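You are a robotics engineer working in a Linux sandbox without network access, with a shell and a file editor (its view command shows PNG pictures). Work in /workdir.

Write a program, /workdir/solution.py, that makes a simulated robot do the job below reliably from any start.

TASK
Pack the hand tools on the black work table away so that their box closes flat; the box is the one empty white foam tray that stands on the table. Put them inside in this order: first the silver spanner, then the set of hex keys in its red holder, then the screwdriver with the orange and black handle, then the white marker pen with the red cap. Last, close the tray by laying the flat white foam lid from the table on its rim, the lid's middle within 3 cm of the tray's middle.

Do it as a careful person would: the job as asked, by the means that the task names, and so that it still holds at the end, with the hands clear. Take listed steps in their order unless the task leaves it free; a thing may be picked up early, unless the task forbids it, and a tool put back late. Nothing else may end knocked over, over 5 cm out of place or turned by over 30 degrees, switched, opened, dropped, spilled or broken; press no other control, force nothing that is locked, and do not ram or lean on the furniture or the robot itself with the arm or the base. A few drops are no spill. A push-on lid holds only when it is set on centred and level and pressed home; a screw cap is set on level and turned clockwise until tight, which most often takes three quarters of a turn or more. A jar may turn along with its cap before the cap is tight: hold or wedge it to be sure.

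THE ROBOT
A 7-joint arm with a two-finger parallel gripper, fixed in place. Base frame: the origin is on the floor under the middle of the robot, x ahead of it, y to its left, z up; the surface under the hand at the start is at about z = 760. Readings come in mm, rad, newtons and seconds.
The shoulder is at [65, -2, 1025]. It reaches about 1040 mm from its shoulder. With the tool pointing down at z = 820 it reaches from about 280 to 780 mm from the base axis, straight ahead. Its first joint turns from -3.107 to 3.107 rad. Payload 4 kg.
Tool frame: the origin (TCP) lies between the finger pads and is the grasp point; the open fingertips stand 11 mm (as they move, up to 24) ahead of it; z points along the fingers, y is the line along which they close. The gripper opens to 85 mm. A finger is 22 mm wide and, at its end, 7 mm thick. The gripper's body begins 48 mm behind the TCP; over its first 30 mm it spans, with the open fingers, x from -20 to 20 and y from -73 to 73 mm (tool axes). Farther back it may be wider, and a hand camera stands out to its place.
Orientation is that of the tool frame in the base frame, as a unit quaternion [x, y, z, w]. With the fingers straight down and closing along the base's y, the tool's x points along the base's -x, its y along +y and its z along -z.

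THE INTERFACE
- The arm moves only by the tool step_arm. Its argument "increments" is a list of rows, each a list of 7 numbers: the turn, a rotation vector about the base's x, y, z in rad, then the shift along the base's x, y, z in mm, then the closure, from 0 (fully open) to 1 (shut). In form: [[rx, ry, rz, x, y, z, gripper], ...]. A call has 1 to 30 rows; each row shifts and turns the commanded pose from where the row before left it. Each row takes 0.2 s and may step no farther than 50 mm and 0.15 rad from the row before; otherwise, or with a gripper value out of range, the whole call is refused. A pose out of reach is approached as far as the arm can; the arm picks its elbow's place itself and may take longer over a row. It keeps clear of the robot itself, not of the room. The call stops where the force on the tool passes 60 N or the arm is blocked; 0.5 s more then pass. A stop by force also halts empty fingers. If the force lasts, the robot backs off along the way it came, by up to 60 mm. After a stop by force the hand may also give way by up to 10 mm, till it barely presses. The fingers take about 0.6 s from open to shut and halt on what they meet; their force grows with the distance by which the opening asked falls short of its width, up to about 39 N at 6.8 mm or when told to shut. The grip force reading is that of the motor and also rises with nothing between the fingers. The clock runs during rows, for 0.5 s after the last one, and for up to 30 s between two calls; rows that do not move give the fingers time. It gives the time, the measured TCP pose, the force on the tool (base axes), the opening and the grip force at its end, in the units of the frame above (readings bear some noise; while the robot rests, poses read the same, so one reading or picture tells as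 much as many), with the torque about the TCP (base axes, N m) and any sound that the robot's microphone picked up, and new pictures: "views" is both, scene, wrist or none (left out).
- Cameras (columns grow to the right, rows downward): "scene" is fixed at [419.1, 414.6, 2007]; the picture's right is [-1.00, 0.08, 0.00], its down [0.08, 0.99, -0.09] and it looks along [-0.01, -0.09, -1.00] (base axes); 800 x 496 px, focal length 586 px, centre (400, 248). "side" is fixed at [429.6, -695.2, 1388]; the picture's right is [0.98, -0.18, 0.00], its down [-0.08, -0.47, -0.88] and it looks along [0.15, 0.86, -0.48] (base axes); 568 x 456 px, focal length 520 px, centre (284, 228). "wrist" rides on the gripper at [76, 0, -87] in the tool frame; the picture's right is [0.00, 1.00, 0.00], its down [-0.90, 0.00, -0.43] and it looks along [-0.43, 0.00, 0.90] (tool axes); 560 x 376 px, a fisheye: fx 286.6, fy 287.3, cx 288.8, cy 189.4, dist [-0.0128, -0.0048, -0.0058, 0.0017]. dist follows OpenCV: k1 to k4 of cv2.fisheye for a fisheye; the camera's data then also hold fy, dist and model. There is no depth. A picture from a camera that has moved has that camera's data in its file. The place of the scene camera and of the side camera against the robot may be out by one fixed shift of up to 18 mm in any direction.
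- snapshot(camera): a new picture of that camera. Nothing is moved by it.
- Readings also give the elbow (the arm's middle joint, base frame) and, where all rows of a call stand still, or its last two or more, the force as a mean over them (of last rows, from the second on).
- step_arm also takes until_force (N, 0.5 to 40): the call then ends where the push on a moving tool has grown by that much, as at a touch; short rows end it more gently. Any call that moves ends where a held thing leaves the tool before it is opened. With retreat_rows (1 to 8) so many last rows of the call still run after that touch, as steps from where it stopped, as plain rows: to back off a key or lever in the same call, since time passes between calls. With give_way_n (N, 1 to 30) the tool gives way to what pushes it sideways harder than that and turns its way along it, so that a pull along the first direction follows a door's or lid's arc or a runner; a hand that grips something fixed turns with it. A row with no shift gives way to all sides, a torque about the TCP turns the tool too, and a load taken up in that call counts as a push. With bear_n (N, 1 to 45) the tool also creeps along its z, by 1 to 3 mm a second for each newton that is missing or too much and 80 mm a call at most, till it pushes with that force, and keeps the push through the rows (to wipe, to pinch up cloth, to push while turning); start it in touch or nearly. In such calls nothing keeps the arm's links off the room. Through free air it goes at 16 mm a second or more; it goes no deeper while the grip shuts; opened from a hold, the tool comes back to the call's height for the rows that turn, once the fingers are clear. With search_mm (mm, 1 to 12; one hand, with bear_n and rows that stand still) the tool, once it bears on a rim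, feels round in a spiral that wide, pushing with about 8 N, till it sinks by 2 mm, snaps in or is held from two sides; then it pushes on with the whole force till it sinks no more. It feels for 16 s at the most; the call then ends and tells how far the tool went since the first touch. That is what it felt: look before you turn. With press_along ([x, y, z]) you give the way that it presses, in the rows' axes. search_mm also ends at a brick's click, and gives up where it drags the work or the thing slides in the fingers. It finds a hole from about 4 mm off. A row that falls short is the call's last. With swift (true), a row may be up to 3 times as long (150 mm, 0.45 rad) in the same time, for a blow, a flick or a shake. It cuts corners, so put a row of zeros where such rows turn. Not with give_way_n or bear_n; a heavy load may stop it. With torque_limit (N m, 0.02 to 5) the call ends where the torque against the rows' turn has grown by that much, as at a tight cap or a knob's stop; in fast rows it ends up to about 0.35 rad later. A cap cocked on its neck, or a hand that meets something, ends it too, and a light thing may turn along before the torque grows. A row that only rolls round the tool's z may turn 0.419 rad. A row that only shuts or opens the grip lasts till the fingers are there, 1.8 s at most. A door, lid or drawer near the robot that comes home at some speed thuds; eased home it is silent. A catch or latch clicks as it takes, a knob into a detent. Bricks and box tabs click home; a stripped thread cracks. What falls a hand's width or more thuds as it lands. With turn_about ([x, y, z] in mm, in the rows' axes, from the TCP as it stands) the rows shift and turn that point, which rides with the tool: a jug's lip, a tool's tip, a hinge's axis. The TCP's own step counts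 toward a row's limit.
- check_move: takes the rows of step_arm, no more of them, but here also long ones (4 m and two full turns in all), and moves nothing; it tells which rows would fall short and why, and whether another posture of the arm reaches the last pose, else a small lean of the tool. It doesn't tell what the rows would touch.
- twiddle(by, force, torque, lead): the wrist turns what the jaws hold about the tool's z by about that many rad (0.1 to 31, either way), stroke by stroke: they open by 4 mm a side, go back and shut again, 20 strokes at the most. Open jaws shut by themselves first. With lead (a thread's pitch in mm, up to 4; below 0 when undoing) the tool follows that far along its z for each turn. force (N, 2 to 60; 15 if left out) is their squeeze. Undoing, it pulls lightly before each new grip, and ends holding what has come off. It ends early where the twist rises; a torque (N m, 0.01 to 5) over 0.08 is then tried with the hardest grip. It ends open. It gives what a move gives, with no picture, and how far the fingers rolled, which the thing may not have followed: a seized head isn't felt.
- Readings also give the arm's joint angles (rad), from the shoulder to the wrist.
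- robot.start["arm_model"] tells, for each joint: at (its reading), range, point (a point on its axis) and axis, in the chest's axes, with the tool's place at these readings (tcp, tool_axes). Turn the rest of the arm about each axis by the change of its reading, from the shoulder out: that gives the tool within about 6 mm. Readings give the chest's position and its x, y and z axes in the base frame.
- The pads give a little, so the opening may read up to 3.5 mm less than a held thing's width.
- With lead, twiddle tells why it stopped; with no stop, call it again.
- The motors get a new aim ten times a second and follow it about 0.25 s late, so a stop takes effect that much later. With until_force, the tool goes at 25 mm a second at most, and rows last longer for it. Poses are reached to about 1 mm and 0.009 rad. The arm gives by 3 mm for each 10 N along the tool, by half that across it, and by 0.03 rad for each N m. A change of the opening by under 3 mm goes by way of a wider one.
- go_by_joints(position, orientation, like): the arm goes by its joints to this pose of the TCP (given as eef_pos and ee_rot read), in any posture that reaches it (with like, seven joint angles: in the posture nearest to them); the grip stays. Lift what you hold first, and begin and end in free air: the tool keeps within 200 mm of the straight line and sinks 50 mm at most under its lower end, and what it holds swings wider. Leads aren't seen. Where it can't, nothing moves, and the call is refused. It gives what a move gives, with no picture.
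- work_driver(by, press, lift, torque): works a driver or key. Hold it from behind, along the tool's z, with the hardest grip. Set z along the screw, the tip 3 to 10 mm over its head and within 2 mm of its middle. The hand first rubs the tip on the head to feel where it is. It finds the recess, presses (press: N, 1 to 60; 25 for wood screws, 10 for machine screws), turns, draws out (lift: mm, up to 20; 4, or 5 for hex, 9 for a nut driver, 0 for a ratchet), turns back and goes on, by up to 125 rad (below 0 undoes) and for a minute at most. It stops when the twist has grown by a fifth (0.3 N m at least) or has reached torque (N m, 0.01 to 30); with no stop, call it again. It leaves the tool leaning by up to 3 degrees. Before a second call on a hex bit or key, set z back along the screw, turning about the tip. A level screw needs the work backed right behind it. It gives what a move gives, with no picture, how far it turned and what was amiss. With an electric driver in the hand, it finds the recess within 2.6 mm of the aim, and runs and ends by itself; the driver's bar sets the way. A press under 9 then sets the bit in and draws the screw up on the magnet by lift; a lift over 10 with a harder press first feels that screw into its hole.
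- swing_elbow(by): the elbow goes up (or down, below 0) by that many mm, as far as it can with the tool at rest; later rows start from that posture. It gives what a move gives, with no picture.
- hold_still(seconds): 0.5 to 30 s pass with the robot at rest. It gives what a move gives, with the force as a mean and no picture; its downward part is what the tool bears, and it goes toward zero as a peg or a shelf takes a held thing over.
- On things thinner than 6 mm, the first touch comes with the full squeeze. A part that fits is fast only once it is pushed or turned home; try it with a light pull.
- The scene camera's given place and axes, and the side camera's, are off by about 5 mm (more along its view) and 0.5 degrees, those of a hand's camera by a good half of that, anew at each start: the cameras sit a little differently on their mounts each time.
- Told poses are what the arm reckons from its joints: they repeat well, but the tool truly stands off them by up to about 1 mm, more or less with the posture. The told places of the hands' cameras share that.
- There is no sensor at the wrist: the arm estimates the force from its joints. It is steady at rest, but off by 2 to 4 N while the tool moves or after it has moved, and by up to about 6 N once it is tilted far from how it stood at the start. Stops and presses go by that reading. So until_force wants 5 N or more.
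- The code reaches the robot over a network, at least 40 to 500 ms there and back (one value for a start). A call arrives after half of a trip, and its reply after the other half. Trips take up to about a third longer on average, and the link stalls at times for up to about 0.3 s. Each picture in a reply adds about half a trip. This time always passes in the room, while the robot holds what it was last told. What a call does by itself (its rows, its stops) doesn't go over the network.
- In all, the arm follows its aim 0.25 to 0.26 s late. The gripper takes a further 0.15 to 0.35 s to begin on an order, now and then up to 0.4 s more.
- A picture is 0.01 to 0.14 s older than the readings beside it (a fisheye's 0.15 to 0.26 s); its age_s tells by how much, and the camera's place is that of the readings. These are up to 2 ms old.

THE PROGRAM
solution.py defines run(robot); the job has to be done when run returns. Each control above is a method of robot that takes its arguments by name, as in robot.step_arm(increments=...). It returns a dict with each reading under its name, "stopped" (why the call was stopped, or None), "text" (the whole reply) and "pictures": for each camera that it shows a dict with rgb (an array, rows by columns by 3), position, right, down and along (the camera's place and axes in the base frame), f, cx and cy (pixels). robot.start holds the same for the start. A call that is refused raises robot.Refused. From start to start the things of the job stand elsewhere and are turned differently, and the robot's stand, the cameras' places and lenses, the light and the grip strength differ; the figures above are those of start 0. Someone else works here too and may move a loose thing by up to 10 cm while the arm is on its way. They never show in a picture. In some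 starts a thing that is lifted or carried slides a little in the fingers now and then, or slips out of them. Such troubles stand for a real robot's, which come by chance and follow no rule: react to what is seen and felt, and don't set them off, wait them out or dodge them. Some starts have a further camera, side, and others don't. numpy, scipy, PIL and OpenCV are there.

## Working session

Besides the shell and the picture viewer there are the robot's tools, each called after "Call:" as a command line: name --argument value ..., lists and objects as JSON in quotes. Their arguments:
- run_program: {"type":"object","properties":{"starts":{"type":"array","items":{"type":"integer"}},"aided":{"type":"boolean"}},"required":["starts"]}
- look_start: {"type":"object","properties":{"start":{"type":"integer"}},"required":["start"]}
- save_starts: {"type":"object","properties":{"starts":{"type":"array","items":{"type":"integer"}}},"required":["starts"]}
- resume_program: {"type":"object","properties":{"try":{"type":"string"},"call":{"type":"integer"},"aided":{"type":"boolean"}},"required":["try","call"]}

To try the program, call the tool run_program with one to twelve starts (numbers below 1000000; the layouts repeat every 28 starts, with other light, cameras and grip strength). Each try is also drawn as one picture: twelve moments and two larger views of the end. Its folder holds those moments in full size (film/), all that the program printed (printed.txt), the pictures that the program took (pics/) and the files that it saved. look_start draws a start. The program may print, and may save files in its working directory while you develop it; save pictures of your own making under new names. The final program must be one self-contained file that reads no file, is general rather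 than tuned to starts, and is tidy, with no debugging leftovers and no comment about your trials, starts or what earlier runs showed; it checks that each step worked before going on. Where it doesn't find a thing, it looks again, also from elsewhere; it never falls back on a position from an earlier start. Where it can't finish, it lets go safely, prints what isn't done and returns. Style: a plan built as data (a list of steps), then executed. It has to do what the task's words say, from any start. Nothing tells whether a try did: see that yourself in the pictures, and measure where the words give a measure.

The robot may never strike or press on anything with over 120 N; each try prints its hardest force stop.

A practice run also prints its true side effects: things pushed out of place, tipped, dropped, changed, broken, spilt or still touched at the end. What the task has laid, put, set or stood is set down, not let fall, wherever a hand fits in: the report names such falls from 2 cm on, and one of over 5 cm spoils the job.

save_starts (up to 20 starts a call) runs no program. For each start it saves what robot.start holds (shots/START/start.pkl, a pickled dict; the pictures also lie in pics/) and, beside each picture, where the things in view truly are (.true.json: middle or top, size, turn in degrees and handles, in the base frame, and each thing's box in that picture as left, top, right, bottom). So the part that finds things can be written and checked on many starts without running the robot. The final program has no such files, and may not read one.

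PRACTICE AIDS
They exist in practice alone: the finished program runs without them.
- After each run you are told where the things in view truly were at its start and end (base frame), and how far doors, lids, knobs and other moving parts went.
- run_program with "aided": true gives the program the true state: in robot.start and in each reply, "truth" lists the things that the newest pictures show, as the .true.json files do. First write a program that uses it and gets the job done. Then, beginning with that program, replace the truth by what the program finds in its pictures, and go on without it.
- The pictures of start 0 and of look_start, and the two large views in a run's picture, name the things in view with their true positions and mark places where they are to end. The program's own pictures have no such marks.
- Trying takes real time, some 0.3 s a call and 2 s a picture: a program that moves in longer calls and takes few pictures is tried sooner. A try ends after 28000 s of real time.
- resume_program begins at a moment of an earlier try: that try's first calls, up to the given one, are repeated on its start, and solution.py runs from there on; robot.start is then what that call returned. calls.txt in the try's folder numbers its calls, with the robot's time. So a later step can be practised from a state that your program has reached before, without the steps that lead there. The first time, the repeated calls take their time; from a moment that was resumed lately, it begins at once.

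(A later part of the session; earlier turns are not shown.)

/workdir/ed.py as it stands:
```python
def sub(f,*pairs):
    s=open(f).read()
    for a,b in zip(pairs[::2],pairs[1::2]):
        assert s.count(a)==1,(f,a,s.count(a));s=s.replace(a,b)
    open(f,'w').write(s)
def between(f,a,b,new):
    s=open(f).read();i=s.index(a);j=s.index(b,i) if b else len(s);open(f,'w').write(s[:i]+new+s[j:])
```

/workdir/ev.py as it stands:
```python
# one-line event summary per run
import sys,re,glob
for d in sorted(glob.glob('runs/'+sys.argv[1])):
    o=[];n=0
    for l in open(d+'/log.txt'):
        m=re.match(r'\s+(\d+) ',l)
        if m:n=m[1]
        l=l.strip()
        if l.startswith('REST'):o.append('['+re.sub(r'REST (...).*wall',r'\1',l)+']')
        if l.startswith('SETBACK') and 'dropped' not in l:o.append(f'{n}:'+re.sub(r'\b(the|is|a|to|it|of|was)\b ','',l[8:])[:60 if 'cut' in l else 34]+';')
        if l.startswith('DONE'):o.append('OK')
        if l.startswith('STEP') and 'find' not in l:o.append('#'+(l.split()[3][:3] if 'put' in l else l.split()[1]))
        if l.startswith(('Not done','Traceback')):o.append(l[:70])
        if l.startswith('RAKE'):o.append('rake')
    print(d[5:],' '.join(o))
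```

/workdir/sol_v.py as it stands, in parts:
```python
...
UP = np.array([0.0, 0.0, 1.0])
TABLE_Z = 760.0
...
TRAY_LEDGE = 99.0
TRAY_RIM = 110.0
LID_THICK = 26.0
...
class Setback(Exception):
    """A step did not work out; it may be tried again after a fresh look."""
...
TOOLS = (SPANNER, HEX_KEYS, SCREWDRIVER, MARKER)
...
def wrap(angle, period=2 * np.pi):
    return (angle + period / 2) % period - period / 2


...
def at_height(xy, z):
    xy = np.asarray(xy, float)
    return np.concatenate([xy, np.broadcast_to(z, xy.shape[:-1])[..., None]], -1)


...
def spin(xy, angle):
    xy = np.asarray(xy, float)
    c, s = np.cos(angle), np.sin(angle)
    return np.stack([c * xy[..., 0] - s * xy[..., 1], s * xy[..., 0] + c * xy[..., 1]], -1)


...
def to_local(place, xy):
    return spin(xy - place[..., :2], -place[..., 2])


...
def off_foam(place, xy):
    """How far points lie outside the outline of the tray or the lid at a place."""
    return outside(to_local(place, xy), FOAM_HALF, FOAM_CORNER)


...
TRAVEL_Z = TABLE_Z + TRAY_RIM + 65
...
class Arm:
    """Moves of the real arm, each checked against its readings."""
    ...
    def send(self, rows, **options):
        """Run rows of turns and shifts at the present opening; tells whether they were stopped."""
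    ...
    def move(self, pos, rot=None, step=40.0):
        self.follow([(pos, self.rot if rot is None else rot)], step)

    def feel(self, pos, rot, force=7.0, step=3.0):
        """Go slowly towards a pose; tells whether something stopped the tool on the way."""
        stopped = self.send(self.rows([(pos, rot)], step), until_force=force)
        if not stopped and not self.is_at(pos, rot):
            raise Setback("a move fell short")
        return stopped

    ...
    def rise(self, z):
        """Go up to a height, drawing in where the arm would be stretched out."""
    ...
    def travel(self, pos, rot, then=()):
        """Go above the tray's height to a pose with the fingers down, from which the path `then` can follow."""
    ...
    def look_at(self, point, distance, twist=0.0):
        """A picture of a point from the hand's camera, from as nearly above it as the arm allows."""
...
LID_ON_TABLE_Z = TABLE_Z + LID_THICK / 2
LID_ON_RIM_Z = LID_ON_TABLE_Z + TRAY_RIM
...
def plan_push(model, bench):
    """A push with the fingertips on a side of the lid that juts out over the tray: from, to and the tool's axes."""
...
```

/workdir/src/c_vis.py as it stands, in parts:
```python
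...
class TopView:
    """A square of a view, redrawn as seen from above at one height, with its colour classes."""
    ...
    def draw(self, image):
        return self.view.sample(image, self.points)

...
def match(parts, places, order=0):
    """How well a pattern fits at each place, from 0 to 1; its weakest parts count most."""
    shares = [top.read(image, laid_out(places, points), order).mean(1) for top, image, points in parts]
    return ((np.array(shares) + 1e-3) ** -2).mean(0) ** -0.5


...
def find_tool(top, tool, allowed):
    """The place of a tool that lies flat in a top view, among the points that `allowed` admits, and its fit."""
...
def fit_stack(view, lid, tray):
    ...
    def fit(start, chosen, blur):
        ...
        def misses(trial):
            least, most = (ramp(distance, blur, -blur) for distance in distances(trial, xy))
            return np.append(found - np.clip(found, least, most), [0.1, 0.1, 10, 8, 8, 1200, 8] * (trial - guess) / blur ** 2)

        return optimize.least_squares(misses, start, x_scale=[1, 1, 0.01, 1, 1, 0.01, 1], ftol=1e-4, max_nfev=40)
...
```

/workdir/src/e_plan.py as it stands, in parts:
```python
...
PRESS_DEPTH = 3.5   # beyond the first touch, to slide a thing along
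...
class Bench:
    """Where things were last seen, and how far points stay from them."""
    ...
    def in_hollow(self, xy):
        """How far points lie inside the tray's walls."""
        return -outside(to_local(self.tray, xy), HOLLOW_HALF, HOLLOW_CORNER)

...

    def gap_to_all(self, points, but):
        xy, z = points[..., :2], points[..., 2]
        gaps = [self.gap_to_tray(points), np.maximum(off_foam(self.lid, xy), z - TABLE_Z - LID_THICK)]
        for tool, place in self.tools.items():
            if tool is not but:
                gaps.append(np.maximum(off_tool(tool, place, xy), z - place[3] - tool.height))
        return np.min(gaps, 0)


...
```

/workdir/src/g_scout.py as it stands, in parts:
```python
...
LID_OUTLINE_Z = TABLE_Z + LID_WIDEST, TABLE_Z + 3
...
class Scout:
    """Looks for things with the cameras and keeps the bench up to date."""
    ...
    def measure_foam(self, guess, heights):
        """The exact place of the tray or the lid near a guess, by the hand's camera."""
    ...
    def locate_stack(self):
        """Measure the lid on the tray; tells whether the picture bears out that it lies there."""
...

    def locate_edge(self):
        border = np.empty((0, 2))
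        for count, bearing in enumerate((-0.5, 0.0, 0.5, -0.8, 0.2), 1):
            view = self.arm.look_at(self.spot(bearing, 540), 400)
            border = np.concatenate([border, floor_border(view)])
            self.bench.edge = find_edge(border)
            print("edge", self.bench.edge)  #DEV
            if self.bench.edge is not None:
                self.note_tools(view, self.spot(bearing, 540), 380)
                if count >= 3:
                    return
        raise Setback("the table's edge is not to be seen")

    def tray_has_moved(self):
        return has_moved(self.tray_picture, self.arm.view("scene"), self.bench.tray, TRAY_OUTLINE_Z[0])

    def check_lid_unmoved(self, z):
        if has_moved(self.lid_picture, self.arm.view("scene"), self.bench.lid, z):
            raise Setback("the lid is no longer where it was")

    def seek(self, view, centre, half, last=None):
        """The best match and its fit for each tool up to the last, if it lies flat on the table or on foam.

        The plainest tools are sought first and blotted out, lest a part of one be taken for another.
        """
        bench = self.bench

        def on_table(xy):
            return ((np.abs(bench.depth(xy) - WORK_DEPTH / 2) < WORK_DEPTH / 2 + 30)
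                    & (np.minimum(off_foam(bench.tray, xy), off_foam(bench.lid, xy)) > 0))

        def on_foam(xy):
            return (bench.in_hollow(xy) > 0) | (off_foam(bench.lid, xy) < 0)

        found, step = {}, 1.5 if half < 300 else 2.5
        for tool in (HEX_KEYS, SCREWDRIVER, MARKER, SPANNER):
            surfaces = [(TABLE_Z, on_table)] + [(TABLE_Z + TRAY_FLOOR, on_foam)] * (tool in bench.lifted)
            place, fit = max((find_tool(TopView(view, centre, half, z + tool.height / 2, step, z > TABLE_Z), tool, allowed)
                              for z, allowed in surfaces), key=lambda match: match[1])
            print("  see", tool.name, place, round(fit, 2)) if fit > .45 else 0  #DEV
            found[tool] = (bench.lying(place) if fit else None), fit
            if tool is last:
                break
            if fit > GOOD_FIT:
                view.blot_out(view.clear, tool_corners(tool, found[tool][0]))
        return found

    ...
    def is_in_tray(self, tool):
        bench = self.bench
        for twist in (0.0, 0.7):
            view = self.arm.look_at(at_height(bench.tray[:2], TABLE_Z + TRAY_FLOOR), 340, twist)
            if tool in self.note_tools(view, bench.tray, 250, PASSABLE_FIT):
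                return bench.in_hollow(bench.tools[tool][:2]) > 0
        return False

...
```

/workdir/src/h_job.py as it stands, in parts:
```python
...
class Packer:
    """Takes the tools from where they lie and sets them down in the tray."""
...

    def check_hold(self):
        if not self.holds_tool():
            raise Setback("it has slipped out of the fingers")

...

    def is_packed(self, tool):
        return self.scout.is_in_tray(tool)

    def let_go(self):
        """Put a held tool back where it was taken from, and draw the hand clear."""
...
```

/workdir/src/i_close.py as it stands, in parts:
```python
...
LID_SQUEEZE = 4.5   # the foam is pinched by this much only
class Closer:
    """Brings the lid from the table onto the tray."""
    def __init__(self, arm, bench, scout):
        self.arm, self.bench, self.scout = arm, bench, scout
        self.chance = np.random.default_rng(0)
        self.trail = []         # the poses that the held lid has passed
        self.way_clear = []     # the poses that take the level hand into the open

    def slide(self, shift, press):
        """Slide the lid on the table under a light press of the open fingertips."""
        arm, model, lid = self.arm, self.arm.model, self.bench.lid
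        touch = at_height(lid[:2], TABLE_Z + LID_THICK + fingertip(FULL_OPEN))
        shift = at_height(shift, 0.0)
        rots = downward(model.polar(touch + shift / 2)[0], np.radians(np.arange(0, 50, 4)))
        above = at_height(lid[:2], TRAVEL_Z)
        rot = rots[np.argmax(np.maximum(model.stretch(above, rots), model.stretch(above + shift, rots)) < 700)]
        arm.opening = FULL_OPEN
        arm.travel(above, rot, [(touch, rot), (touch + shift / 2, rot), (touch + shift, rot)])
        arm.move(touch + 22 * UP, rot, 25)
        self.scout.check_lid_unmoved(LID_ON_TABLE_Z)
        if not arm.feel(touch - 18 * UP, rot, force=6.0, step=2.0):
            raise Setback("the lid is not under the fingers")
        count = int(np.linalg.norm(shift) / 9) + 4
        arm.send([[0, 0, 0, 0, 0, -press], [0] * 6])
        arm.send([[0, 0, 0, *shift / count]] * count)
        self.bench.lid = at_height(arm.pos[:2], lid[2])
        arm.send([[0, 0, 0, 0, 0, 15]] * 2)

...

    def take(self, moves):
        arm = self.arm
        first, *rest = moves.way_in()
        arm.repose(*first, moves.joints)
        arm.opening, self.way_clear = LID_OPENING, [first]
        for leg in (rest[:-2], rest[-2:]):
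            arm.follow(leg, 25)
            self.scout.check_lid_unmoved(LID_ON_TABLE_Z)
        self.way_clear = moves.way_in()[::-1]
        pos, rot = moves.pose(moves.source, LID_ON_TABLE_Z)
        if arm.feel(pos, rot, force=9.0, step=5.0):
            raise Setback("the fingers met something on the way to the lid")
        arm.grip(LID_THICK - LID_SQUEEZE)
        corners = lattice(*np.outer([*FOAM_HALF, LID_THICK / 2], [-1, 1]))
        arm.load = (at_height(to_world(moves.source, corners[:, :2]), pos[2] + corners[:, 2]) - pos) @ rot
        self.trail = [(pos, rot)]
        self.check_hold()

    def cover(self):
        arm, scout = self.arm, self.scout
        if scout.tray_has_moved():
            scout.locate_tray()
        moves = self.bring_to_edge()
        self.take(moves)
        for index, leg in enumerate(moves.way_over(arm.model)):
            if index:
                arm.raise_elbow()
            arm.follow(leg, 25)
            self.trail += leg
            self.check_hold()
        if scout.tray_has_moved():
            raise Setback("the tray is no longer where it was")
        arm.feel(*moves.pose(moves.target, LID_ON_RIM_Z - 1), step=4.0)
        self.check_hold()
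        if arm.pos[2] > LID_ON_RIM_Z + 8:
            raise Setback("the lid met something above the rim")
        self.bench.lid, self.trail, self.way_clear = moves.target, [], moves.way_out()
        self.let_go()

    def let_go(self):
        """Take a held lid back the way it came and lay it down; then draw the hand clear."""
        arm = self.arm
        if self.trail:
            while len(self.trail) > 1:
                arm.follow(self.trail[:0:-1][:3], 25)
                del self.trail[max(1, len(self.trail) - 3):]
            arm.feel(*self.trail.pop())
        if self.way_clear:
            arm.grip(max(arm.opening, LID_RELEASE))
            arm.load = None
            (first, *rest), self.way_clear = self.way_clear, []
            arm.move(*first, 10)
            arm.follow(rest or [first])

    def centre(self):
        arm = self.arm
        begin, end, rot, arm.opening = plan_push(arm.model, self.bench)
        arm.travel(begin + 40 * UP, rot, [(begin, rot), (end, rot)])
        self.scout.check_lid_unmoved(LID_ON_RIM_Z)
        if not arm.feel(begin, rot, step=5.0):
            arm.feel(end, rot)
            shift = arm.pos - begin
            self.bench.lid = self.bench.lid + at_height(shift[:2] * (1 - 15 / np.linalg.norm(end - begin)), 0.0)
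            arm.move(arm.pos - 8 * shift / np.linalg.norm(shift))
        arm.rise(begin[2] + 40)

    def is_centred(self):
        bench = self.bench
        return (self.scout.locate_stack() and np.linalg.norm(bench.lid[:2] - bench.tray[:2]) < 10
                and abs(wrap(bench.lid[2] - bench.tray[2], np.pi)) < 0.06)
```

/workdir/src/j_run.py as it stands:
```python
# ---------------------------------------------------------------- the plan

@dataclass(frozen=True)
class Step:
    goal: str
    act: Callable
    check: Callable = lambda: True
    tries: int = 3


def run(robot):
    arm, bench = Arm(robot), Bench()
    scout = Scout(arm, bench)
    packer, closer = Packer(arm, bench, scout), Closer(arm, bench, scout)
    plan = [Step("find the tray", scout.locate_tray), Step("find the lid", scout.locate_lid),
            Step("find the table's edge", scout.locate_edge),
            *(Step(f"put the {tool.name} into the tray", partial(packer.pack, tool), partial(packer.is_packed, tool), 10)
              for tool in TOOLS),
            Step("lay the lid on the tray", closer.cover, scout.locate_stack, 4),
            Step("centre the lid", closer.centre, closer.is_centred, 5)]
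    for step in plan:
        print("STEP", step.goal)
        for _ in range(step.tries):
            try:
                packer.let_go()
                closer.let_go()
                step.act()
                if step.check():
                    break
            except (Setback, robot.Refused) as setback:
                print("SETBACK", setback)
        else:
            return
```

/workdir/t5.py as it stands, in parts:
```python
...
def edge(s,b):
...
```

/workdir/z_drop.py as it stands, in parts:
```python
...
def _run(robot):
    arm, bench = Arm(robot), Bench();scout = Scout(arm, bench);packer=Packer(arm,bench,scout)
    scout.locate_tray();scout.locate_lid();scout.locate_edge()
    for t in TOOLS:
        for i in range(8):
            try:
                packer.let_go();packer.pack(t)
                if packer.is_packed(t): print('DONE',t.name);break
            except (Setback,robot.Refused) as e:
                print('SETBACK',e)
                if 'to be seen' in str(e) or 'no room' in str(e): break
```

Call:
run_program --starts '[11,20,22]' --aided true

```text
start 11: the program ran to its end; ended at 376 s after 217 calls; force stops 0; side effects: none; picture: runs/017_start11/film.png
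truly, at the start (base frame, mm): spanner middle [146.0, 425.0, 764.0], turned -20.0 degrees; tray near top [503.0, 522.0, 781.0], turned 137.0 degrees; hex key set middle [255.0, 252.0, 774.0], turned 62.0 degrees; cross screwdriver middle [332.0, 198.0, 775.0], turned -149.0 degrees; marker pen middle [430.0, 144.0, 769.0], turned -161.0 degrees; foam lid middle [778.0, -25.0, 773.0], turned -45.0 degrees; rim of the white tray top [503.0, 522.0, 870.0], turned 138.0 degrees; white tray middle [503.0, 522.0, 815.0], turned 137.0 degrees
truly, at the end (base frame, mm): spanner middle [478.0, 474.0, 785.0], turned 127.0 degrees; tray near top [504.0, 523.0, 781.0], turned 137.0 degrees; hex key set middle [566.0, 468.0, 795.0], turned 148.0 degrees; cross screwdriver middle [570.0, 545.0, 796.0], turned -33.0 degrees; marker pen middle [413.0, 608.0, 789.0], turned -133.0 degrees; foam lid middle [778.0, -25.0, 773.0], turned -45.0 degrees; rim of the white tray top [504.0, 523.0, 870.0], turned 138.0 degrees; white tray middle [504.0, 523.0, 815.0], turned 137.0 degrees; memory stick middle [426.0, 836.0, 764.0], turned -25.0 degrees
truly, parts that move: spray bottle trigger turns from 0 (shut) to 20 (open) degrees: -0 at the start, -0 to -0 on the way, -0 at the end; emergency stop slides from 0 (shut) to 8 (open) mm: 0 at the start, 0 to 0 on the way, 0 at the end; right feed button slides from 0 (shut) to 4 (open) mm: -0 at the start, -0 to -0 on the way, -0 at the end; feed direction switch turns from 0 (shut) to 60 (open) degrees: 0 at the start, 0 to 0 on the way, 0 at the end

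start 20: the program ran to its end; ended at 561 s after 313 calls; force stops 0; side effects: none; picture: runs/017_start20/film.png
truly, at the start (base frame, mm): spanner middle [14.0, 625.0, 764.0], turned 53.0 degrees; tray near top [569.0, 612.0, 781.0], turned 145.0 degrees; hex key set middle [91.0, 523.0, 774.0], turned 143.0 degrees; cross screwdriver middle [387.0, 291.0, 775.0], turned 55.0 degrees; marker pen middle [521.0, 244.0, 769.0], turned -142.0 degrees; foam lid middle [734.0, 3.0, 773.0], turned -45.0 degrees; rim of the white tray top [569.0, 612.0, 870.0], turned 146.0 degrees; sponge middle [180.0, 746.0, 776.0]
truly, at the end (base frame, mm): spanner middle [475.0, 702.0, 785.0], turned -122.0 degrees; tray near top [584.0, 635.0, 781.0], turned 148.0 degrees; hex key set middle [625.0, 651.0, 795.0], turned 108.0 degrees; cross screwdriver middle [561.0, 629.0, 796.0], turned -63.0 degrees; marker pen middle [691.0, 579.0, 790.0], turned -132.0 degrees; foam lid middle [734.0, 3.0, 773.0], turned -45.0 degrees; rim of the white tray top [584.0, 635.0, 870.0], turned 149.0 degrees; white tray middle [584.0, 635.0, 815.0], turned 148.0 degrees; emergency stop middle [573.0, 961.0, 868.0], slid to 0.0 (shut 0.0, open 8.0); wiping cloth middle [301.0, 849.0, 761.0], its own corners [[172.0, 852.0, 761.0], [293.0, 723.0, 761.0], [423.0, 844.0, 761.0], [302.0, 973.0, 761.0]], 100% lying open; right feed button middle [521.0, 995.0, 839.0], slid to -0.0 (shut 0.0, open 4.0)
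truly, parts that move: spray bottle trigger turns from 0 (shut) to 20 (open) degrees: -0 at the start, -0 to -0 on the way, -0 at the end; emergency stop slides from 0 (shut) to 8 (open) mm: 0 at the start, 0 to 0 on the way, 0 at the end; right feed button slides from 0 (shut) to 4 (open) mm: -0 at the start, -0 to -0 on the way, -0 at the end; left feed button slides from 0 (shut) to 4 (open) mm: -0 at the start, -0 to -0 on the way, -0 at the end; feed direction switch turns from 0 (shut) to 60 (open) degrees: 0 at the start, 0 to 0 on the way, 0 at the end; load button slides from 0 (shut) to 4 (open) mm: -0 at the start, -0 to -0 on the way, -0 at the end; dark guide wheel turns from 0 (shut) to 360 (open) degrees: 0 at the start, 0 to 0 on the way, 0 at the end

start 22: the program ran to its end; ended at 486 s after 305 calls; force stops 0; side effects: none; picture: runs/017_start22/film.png
truly, at the start (base frame, mm): spanner middle [199.0, 465.0, 764.0], turned -144.0 degrees; tray near top [518.0, 600.0, 781.0], turned -141.0 degrees; hex key set middle [157.0, 553.0, 774.0], turned -103.0 degrees; cross screwdriver middle [349.0, 354.0, 775.0], turned 128.0 degrees; marker pen middle [261.0, 342.0, 769.0], turned -43.0 degrees; foam lid middle [613.0, 64.0, 773.0], turned -45.0 degrees; rim of the white tray top [518.0, 600.0, 870.0], turned -140.0 degrees; sponge middle [145.0, 711.0, 776.0]
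truly, at the end (base frame, mm): spanner middle [589.0, 597.0, 785.0], turned -133.0 degrees; tray near top [514.0, 607.0, 781.0], turned -143.0 degrees; hex key set middle [554.0, 671.0, 795.0], turned -165.0 degrees; cross screwdriver middle [506.0, 582.0, 797.0], turned 37.0 degrees; marker pen middle [430.0, 608.0, 790.0], turned -143.0 degrees; foam lid middle [613.0, 64.0, 773.0], turned -45.0 degrees; rim of the white tray top [514.0, 607.0, 870.0], turned -142.0 degrees; white tray middle [514.0, 607.0, 815.0], turned -143.0 degrees; memory stick middle [426.0, 836.0, 764.0], turned -25.0 degrees; emergency stop middle [538.0, 926.0, 868.0], slid to 0.0 (shut 0.0, open 8.0); wiping cloth middle [265.0, 814.0, 761.0], its own corners [[136.0, 817.0, 761.0], [258.0, 688.0, 761.0], [388.0, 809.0, 761.0], [267.0, 938.0, 761.0]], 100% lying open; right feed button middle [486.0, 960.0, 839.0], slid to -0.0 (shut 0.0, open 4.0); sponge middle [145.0, 711.0, 776.0]
truly, parts that move: emergency stop slides from 0 (shut) to 8 (open) mm: 0 at the start, 0 to 0 on the way, 0 at the end; right feed button slides from 0 (shut) to 4 (open) mm: -0 at the start, -0 to -0 on the way, -0 at the end; feed direction switch turns from 0 (shut) to 60 (open) degrees: 0 at the start, 0 to 0 on the way, 0 at the end; left feed button slides from 0 (shut) to 4 (open) mm: -0 at the start, -0 to -0 on the way, -0 at the end; spray bottle trigger turns from 0 (shut) to 20 (open) degrees: -0 at the start, -0 to -0 on the way, -0 at the end; load button slides from 0 (shut) to 4 (open) mm: -0 at the start, -0 to -0 on the way, -0 at the end
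```

```bash
cd /workdir && python3 ev.py '017_*'
```

```text
017_start11 37:found no way there; nothing moved; OK 85:found no way there; nothing moved; OK [scr -69 z 775.0 tilt 0] OK 188:found no way there; nothing moved; OK
017_start20 [spa -59 z 764.0 tilt 1] rake 66:spanner had be drawn clear; rake 88:spanner had be drawn clear; OK 133:move cut short (stopped in row 2: held thing left tool; comm; 151:move cut short (stopped in row 18: held thing left tool; com; OK [scr -73 z 775.0 tilt 0] OK [mar -56 z 768.0 tilt 54] rake 276:move fell short; OK
017_start22 [spa -60 z 764.0 tilt 1] rake 69:spanner had be drawn clear; rake 94:spanner had be drawn clear; OK [hex -66 z 774.0 tilt 0] rake 173:hex key set had be drawn clear; OK [scr -71 z 775.0 tilt 0] OK 276:found no way there; nothing moved; OK
```

```bash
cd /workdir && cat t6.py; python3 lg.py 017_start20 "^   276 " 5 3 q | cut -c1-220; python3 - <<'E'
from ed import *
sub('src/c_vis.py','''            return np.append(found - np.clip(found, least, most), [0.1, 0.1, 10, 8, 8, 1200, 8] * (trial - guess) / blur ** 2)
''','''            pull = 30 * np.arcsinh([0.1, 0.1, 10, 8, 8, 1200, 8] * (trial - guess) / 30)
            return np.append(found - np.clip(found, least, most), pull / blur ** 2)
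''')
sub('src/e_plan.py','''    def gap_to_all(''','''    def in_sight(self, points, eye):
        """Whether the tray's wall leaves points open to view."""
        at_rim = points + (eye - points) * (TABLE_Z + TRAY_LEDGE - points[..., 2:]) / (eye[2] - points[..., 2:])
        xy = at_rim[..., :2]
        return np.where(self.in_hollow(points[..., :2]) > -20, self.in_hollow(xy), off_foam(self.tray, xy)) > 0

    def gap_to_all(''')
sub('src/g_scout.py','''            place, fit = max((find_tool(TopView(view, centre, half, z + tool.height / 2, step, z > TABLE_Z), tool, allowed)
                              for z, allowed in surfaces), key=lambda match: match[1])
''','''            matches = []
            for z, allowed in surfaces:
                top = TopView(view, centre, half, z + tool.height / 2, step, on_foam=z > TABLE_Z)
                top.clear *= bench.in_sight(top.points, view.eye)
                matches.append(find_tool(top, tool, allowed))
            place, fit = max(matches, key=lambda found: found[1])
''','''    def locate_edge(''','''    def locate_leaning_lid(self):
        """Take the middle of the broadest white patch beside the tray for the lid's place."""
        bench, z = self.bench, TABLE_Z + TRAY_RIM / 2
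        view = self.arm.look_at(at_height(bench.lid[:2], z), 400)
        top = TopView(view, bench.lid, 320, z, 4.0)
        beside = bench.in_sight(top.points, view.eye) & (off_foam(bench.tray, top.xy) > 15)
        breadth = ndimage.distance_transform_edt(top.draw(view.white) * top.clear * beside > 0.5) * top.step
        if breadth.max() < 50:
            raise Setback("the lid is not to be seen")
        bench.lid = at_height(top.xy[breadth > 0.9 * breadth.max()].mean(0), bench.lid[2])

    def locate_edge(''')
sub('src/i_close.py','''    def slide(self, shift, press):
        """Slide the lid on the table under a light press of the open fingertips."""''','''    def slide(self, shift, press, leaning=False):
        """Slide the lid along under a light press of the open fingertips."""''',
'''        arm.move(touch + 22 * UP, rot, 25)
        self.scout.check_lid_unmoved(LID_ON_TABLE_Z)
''','''        if not leaning:
            arm.move(touch + 22 * UP, rot, 25)
            self.scout.check_lid_unmoved(LID_ON_TABLE_Z)
''','''        arm.send([[0, 0, 0, *shift / count]] * count)
''','''        arm.send([[0, 0, 0, *shift / count]] * count, **(dict(bear_n=7.0, press_along=[0, 0, -1]) if leaning else {}))
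''','''        self.way_clear = []     # the poses that take the level hand into the open
''','''        self.way_clear = []     # the poses that take the level hand into the open
        self.slipped = False
''')
between('src/i_close.py','    def check_hold','    def take(','''    def holds_lid(self):
        """Whether the lid is between the fingers; if it has gone, it is taken to lie beneath where it was held."""
        arm = self.arm
        if self.trail and arm.width < LID_THICK - LID_SQUEEZE + 1.8:
            turned = arm.rot @ self.trail[0][1].T
            self.bench.lid = at_height((arm.pos + arm.rot @ arm.load.mean(0))[:2],
                                       self.bench.lid[2] + np.arctan2(turned[1, 0], turned[0, 0]))
            if arm.pos[2] > LID_ON_TABLE_Z + 60:
                self.way_clear, self.slipped = [(arm.pos - 40 * arm.rot[:, 2], arm.rot)], True
            arm.load, self.trail = None, []
        return bool(self.trail)

    def check_hold(self):
        if not self.holds_lid():
            raise Setback("the lid is not between the fingers")

    def retrieve(self):
        """Draw a lid that has slipped and leans on the tray away until it lies flat."""
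        bench = self.bench
        for _ in range(3):
            if self.scout.measure_foam(bench.lid, LID_OUTLINE_Z) is not None:
                return
            self.scout.locate_leaning_lid()
            along, across = to_local(bench.edge, bench.lid[:2])
            away = np.sign(along - to_local(bench.edge, bench.tray[:2])[0])
            self.slide(spin([150 * away, np.clip(120 - across, -100, 0)], bench.edge[2]), PRESS_DEPTH, leaning=True)

''')
sub('src/i_close.py','''        arm, scout = self.arm, self.scout
        if scout.tray_has_moved():
''','''        arm, scout = self.arm, self.scout
        if off_foam(self.bench.tray, self.bench.lid[:2]) < 40 and scout.locate_stack():
            return
        if self.slipped:
            self.slipped = False
            self.retrieve()
        if scout.tray_has_moved():
''','''        if self.trail:
            while''','''        if self.holds_lid():
            while''')
between('src/i_close.py','    def centre(',None,'''    def push(self):
        arm = self.arm
        begin, end, rot, arm.opening = plan_push(arm.model, self.bench)
        arm.travel(begin + 40 * UP, rot, [(begin, rot), (end, rot)])
        self.scout.check_lid_unmoved(LID_ON_RIM_Z)
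        if not arm.feel(begin, rot, step=5.0):
            arm.feel(end, rot)
            shift = arm.pos - begin
            self.bench.lid = self.bench.lid + at_height(shift[:2] * (1 - 15 / np.linalg.norm(end - begin)), 0.0)
            arm.move(arm.pos - 8 * (end - begin) / np.linalg.norm(end - begin))
        arm.rise(begin[2] + 40)

    def centre(self):
        """Push the lid to the middle of the tray, with a fresh look after each push."""
        for _ in range(4):
            if self.is_centred(10.0, 0.06):
                return
            try:
                self.push()
            finally:
                self.scout.locate_stack()

    def is_centred(self, leeway=22.0, askew=0.15):
        lid, tray = self.bench.lid, self.bench.tray
        return (self.scout.stack_seen and np.linalg.norm(lid[:2] - tray[:2]) < leeway
                and abs(wrap(lid[2] - tray[2], np.pi)) < askew)


''')
between('src/i_close.py','    def centre(',None,'''    def centre(self):
        """Push the lid to the middle of the tray, with a fresh look before each push."""
        for _ in range(4):
            if not self.scout.locate_stack():
                raise Setback("the lid is not to be seen on the tray")
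            if self.is_within(10.0, 0.06):
                return
            self.push()

    def is_within(self, distance, angle):
        lid, tray = self.bench.lid, self.bench.tray
        return np.linalg.norm(lid[:2] - tray[:2]) < distance and abs(wrap(lid[2] - tray[2], np.pi)) < angle

    def is_centred(self):
        return self.scout.locate_stack() and self.is_within(22.0, 0.15)


''')
open('src/j_run.py','w').write('''# ---------------------------------------------------------------- the plan

@dataclass(frozen=True)
class Step:
    goal: str
    act: Callable
    check: Callable
    tries: int = 3


def make_plan(arm, bench, scout, packer, closer):
    return [
        Step("find the tray", scout.locate_tray, lambda: bench.tray is not None),
        Step("find the lid", scout.locate_lid, lambda: bench.lid is not None),
        Step("find the table's edge", scout.locate_edge, lambda: bench.edge is not None),
        *(Step(f"put the {tool.name} into the tray", partial(packer.pack, tool), partial(scout.is_in_tray, tool), 12)
          for tool in TOOLS),
        Step("lay the lid on the tray", closer.cover, scout.locate_stack, 6),
        Step("centre the lid", closer.centre, closer.is_centred),
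        Step("take the hand away", partial(arm.rise, TRAVEL_Z + 120), lambda: arm.pos[2] > TRAVEL_Z + 100),
    ]


def carry_out(step, free_hand, troubles):
    """Try a step until its check passes; tells whether it does in the end."""
    for _ in range(step.tries):
        try:
            free_hand()
            step.act()
            if step.check():
                return True
        except troubles as trouble:
            print("SETBACK", trouble)  #DEV
            print(f"While trying to {step.goal}: {trouble}")
    with suppress(*troubles):
        free_hand()
        return step.check()
    return False


def run(robot):
    arm, bench = Arm(robot), Bench()
    scout = Scout(arm, bench)
    packer, closer = Packer(arm, bench, scout), Closer(arm, bench, scout)
    troubles = Setback, robot.Refused

    def free_hand():
        packer.let_go()
        closer.let_go()

    plan = make_plan(arm, bench, scout, packer, closer)
    for index, step in enumerate(plan):
        print("STEP", step.goal)  #DEV
        if not carry_out(step, free_hand, troubles):
            with suppress(*troubles):
                free_hand()
                arm.rise(TRAVEL_Z)
            print("Not done:", "; ".join(left.goal for left in plan[index:]))
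            return
    print("The tools are in the tray and the lid lies on its rim.")
''')
sub('src/h_job.py','''    def is_packed(self, tool):
        return self.scout.is_in_tray(tool)

''','')
sub('z_drop.py','packer.is_packed(t)','scout.is_in_tray(t)')
E
./mk.sh
```

```text
from sol_v import *;from vw import views;from tr import start;import time,sys
np.set_printoptions(precision=2,suppress=True)
k=Kinematics(start(0));P=lambda t,d=0:np.array([t[0],t[1],np.radians(t[3]-d)])
for d in('009_start3','009_start0','012_start0','013_start3'):
    for n,c,p,r,T in [x for x in views('runs/'+d) if x[1]=='wrist' and x[4]['foam lid'][2]>870][:3]:
        v=View(p,r,k);L,Y=P(T['foam lid']),P(T['rim of the white tray'],1)
        for e in(np.zeros(3),np.array([70,-60,0])):
            t0=time.time();l,y,s=fit_stack(v,L+e+[8,-8,.05],Y+e);print(d,n,(L-Y)[:2],l-L,y-Y,round(s,2),round(time.time()-t0,1))
== runs/017_start20
TRUE marker pen [522 422 768 151 53]
275 step 3 497 [500 395 811] F [1 2 2] w 0.0 35 q 0.8 0.8 0.3 2.1 -2.5 0.8 -0.4
TRUE marker pen [512 408 769 152 0]
276 step 2 499 [500 395 811] F [0 3 1] w 0.0 34 q 0.8 0.8 0.3 2.1 -2.5 0.8 -0.4
SETBACK a move fell short
```

```bash
cd /workdir && ls && wc -l src/* && cat src/j_run.py src/i_close.py
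```

```text
base_exp.py
dv.py
ed.py
ev.py
geo.py
ke.py
kin_exp.py
lg.py
mk.sh
mont.py
pics
runs
shots
sl.py
sol_v.py
solution.py
src
src_bak1
start0
t1.py
t2.py
t3.py
t4.py
t5.py
t6.py
t7.py
t8.py
t9.py
tr.py
v
vl.py
vw.py
x1.py
x_collect.py
z_drop.py
  210 src/a_head.py
   74 src/b_kin.py
  358 src/c_vis.py
  182 src/d_arm.py
  210 src/e_plan.py
  164 src/f_lid.py
  216 src/g_scout.py
  135 src/h_job.py
  166 src/i_close.py
   60 src/j_run.py
   44 src/z_dev.py
 1819 total
# ---------------------------------------------------------------- the plan

@dataclass(frozen=True)
class Step:
    goal: str
    act: Callable
    check: Callable
    tries: int = 3


def make_plan(arm, bench, scout, packer, closer):
    return [
        Step("find the tray", scout.locate_tray, lambda: bench.tray is not None),
        Step("find the lid", scout.locate_lid, lambda: bench.lid is not None),
        Step("find the table's edge", scout.locate_edge, lambda: bench.edge is not None),
        *(Step(f"put the {tool.name} into the tray", partial(packer.pack, tool), partial(scout.is_in_tray, tool), 12)
          for tool in TOOLS),
        Step("lay the lid on the tray", closer.cover, scout.locate_stack, 6),
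        Step("centre the lid", closer.centre, closer.is_centred),
        Step("take the hand away", partial(arm.rise, TRAVEL_Z + 120), lambda: arm.pos[2] > TRAVEL_Z + 100),
    ]


def carry_out(step, free_hand, troubles):
    """Try a step until its check passes; tells whether it does in the end."""
    for _ in range(step.tries):
        try:
            free_hand()
            step.act()
            if step.check():
                return True
        except troubles as trouble:
            print("SETBACK", trouble)  #DEV
            print(f"While trying to {step.goal}: {trouble}")
    with suppress(*troubles):
        free_hand()
        return step.check()
    return False


def run(robot):
    arm, bench = Arm(robot), Bench()
    scout = Scout(arm, bench)
    packer, closer = Packer(arm, bench, scout), Closer(arm, bench, scout)
    troubles = Setback, robot.Refused

    def free_hand():
        packer.let_go()
        closer.let_go()

    plan = make_plan(arm, bench, scout, packer, closer)
    for index, step in enumerate(plan):
        print("STEP", step.goal)  #DEV
        if not carry_out(step, free_hand, troubles):
            with suppress(*troubles):
                free_hand()
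                arm.rise(TRAVEL_Z)
            print("Not done:", "; ".join(left.goal for left in plan[index:]))
            return
    print("The tools are in the tray and the lid lies on its rim.")
# ---------------------------------------------------------------- closing the tray

LID_SQUEEZE = 4.5   # the foam is pinched by this much only


class Closer:
    """Brings the lid from the table onto the tray."""

    def __init__(self, arm, bench, scout):
        self.arm, self.bench, self.scout = arm, bench, scout
        self.chance = np.random.default_rng(0)
        self.trail = []         # the poses that the held lid has passed
        self.way_clear = []     # the poses that take the level hand into the open
        self.slipped = False

    def slide(self, shift, press, leaning=False):
        """Slide the lid along under a light press of the open fingertips."""
        arm, model, lid = self.arm, self.arm.model, self.bench.lid
        touch = at_height(lid[:2], TABLE_Z + LID_THICK + fingertip(FULL_OPEN))
        shift = at_height(shift, 0.0)
        rots = downward(model.polar(touch + shift / 2)[0], np.radians(np.arange(0, 50, 4)))
        above = at_height(lid[:2], TRAVEL_Z)
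        rot = rots[np.argmax(np.maximum(model.stretch(above, rots), model.stretch(above + shift, rots)) < 700)]
        arm.opening = FULL_OPEN
        arm.travel(above, rot, [(touch, rot), (touch + shift / 2, rot), (touch + shift, rot)])
        if not leaning:
            arm.move(touch + 22 * UP, rot, 25)
            self.scout.check_lid_unmoved(LID_ON_TABLE_Z)
        if not arm.feel(touch - 18 * UP, rot, force=6.0, step=2.0):
            raise Setback("the lid is not under the fingers")
        count = int(np.linalg.norm(shift) / 9) + 4
        arm.send([[0, 0, 0, 0, 0, -press], [0] * 6])
        arm.send([[0, 0, 0, *shift / count]] * count, **(dict(bear_n=7.0, press_along=[0, 0, -1]) if leaning else {}))
        self.bench.lid = at_height(arm.pos[:2], lid[2])
        arm.send([[0, 0, 0, 0, 0, 15]] * 2)

    def bring_to_edge(self):
        """Slide the lid until it juts out over the table's edge where it can be taken."""
        bench, moves = self.bench, None
        for slides in range(6):
            self.scout.locate_lid()
            moves = plan_lid_moves(self.arm.model, bench, self.chance, 1.0 + slides, moves)
            print("LIDPLAN", moves.cost, to_local(bench.edge, moves.source[:2]), moves.grip, moves.height, moves.bulge, moves.joints)  #DEV
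            goal = moves.source[:2]
            if np.allclose(goal, bench.lid[:2]):
                return moves
            if bench.depth(bench.lid[:2]) > 200:    # the last stretch to the edge follows a fresh look
                goal = goal + spin([0, 150 - bench.depth(goal)], bench.edge[2])
            self.slide(goal - bench.lid[:2], PRESS_DEPTH + 0.8 * slides)
        raise Setback("the lid does not slide to the table's edge")

    def holds_lid(self):
        """Whether the lid is between the fingers; if it has gone, it is taken to lie beneath where it was held."""
        arm = self.arm
        if self.trail and arm.width < LID_THICK - LID_SQUEEZE + 1.8:
            turned = arm.rot @ self.trail[0][1].T
            self.bench.lid = at_height((arm.pos + arm.rot @ arm.load.mean(0))[:2],
                                       self.bench.lid[2] + np.arctan2(turned[1, 0], turned[0, 0]))
            if arm.pos[2] > LID_ON_TABLE_Z + 60:
                self.way_clear, self.slipped = [(arm.pos - 40 * arm.rot[:, 2], arm.rot)], True
            arm.load, self.trail = None, []
        return bool(self.trail)

    def check_hold(self):
        if not self.holds_lid():
            raise Setback("the lid is not between the fingers")

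    def retrieve(self):
        """Draw a lid that has slipped and leans on the tray away until it lies flat."""
        bench = self.bench
        for _ in range(3):
            if self.scout.measure_foam(bench.lid, LID_OUTLINE_Z) is not None:
                return
            self.scout.locate_leaning_lid()
            along, across = to_local(bench.edge, bench.lid[:2])
            away = np.sign(along - to_local(bench.edge, bench.tray[:2])[0])
            self.slide(spin([150 * away, np.clip(120 - across, -100, 0)], bench.edge[2]), PRESS_DEPTH, leaning=True)

    def take(self, moves):
        arm = self.arm
        first, *rest = moves.way_in()
        arm.repose(*first, moves.joints)
        arm.opening, self.way_clear = LID_OPENING, [first]
        for leg in (rest[:-2], rest[-2:]):
            arm.follow(leg, 25)
            self.scout.check_lid_unmoved(LID_ON_TABLE_Z)
        self.way_clear = moves.way_in()[::-1]
        pos, rot = moves.pose(moves.source, LID_ON_TABLE_Z)
        if arm.feel(pos, rot, force=9.0, step=5.0):
            raise Setback("the fingers met something on the way to the lid")
        arm.grip(LID_THICK - LID_SQUEEZE)
        corners = lattice(*np.outer([*FOAM_HALF, LID_THICK / 2], [-1, 1]))
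        arm.load = (at_height(to_world(moves.source, corners[:, :2]), pos[2] + corners[:, 2]) - pos) @ rot
        self.trail = [(pos, rot)]
        self.check_hold()

    def cover(self):
        arm, scout = self.arm, self.scout
        if off_foam(self.bench.tray, self.bench.lid[:2]) < 40 and scout.locate_stack():
            return
        if self.slipped:
            self.slipped = False
            self.retrieve()
        if scout.tray_has_moved():
            scout.locate_tray()
        moves = self.bring_to_edge()
        self.take(moves)
        for index, leg in enumerate(moves.way_over(arm.model)):
            if index:
                arm.raise_elbow()
            arm.follow(leg, 25)
            self.trail += leg
            self.check_hold()
        if scout.tray_has_moved():
            raise Setback("the tray is no longer where it was")
        arm.feel(*moves.pose(moves.target, LID_ON_RIM_Z - 1), step=4.0)
        self.check_hold()
        if arm.pos[2] > LID_ON_RIM_Z + 8:
            raise Setback("the lid met something above the rim")
        self.bench.lid, self.trail, self.way_clear = moves.target, [], moves.way_out()
        self.let_go()

    def let_go(self):
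        """Take a held lid back the way it came and lay it down; then draw the hand clear."""
        arm = self.arm
        if self.holds_lid():
            while len(self.trail) > 1:
                arm.follow(self.trail[:0:-1][:3], 25)
                del self.trail[max(1, len(self.trail) - 3):]
            arm.feel(*self.trail.pop())
        if self.way_clear:
            arm.grip(max(arm.opening, LID_RELEASE))
            arm.load = None
            (first, *rest), self.way_clear = self.way_clear, []
            arm.move(*first, 10)
            arm.follow(rest or [first])

    def push(self):
        arm = self.arm
        begin, end, rot, arm.opening = plan_push(arm.model, self.bench)
        arm.travel(begin + 40 * UP, rot, [(begin, rot), (end, rot)])
        self.scout.check_lid_unmoved(LID_ON_RIM_Z)
        if not arm.feel(begin, rot, step=5.0):
            arm.feel(end, rot)
            shift = arm.pos - begin
            self.bench.lid = self.bench.lid + at_height(shift[:2] * (1 - 15 / np.linalg.norm(end - begin)), 0.0)
            arm.move(arm.pos - 8 * (end - begin) / np.linalg.norm(end - begin))
        arm.rise(begin[2] + 40)

    def centre(self):
        """Push the lid to the middle of the tray, with a fresh look before each push."""
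        for _ in range(4):
            if not self.scout.locate_stack():
                raise Setback("the lid is not to be seen on the tray")
            if self.is_within(10.0, 0.06):
                return
            self.push()

    def is_within(self, distance, angle):
        lid, tray = self.bench.lid, self.bench.tray
        return np.linalg.norm(lid[:2] - tray[:2]) < distance and abs(wrap(lid[2] - tray[2], np.pi)) < angle

    def is_centred(self):
        return self.scout.locate_stack() and self.is_within(22.0, 0.15)
```

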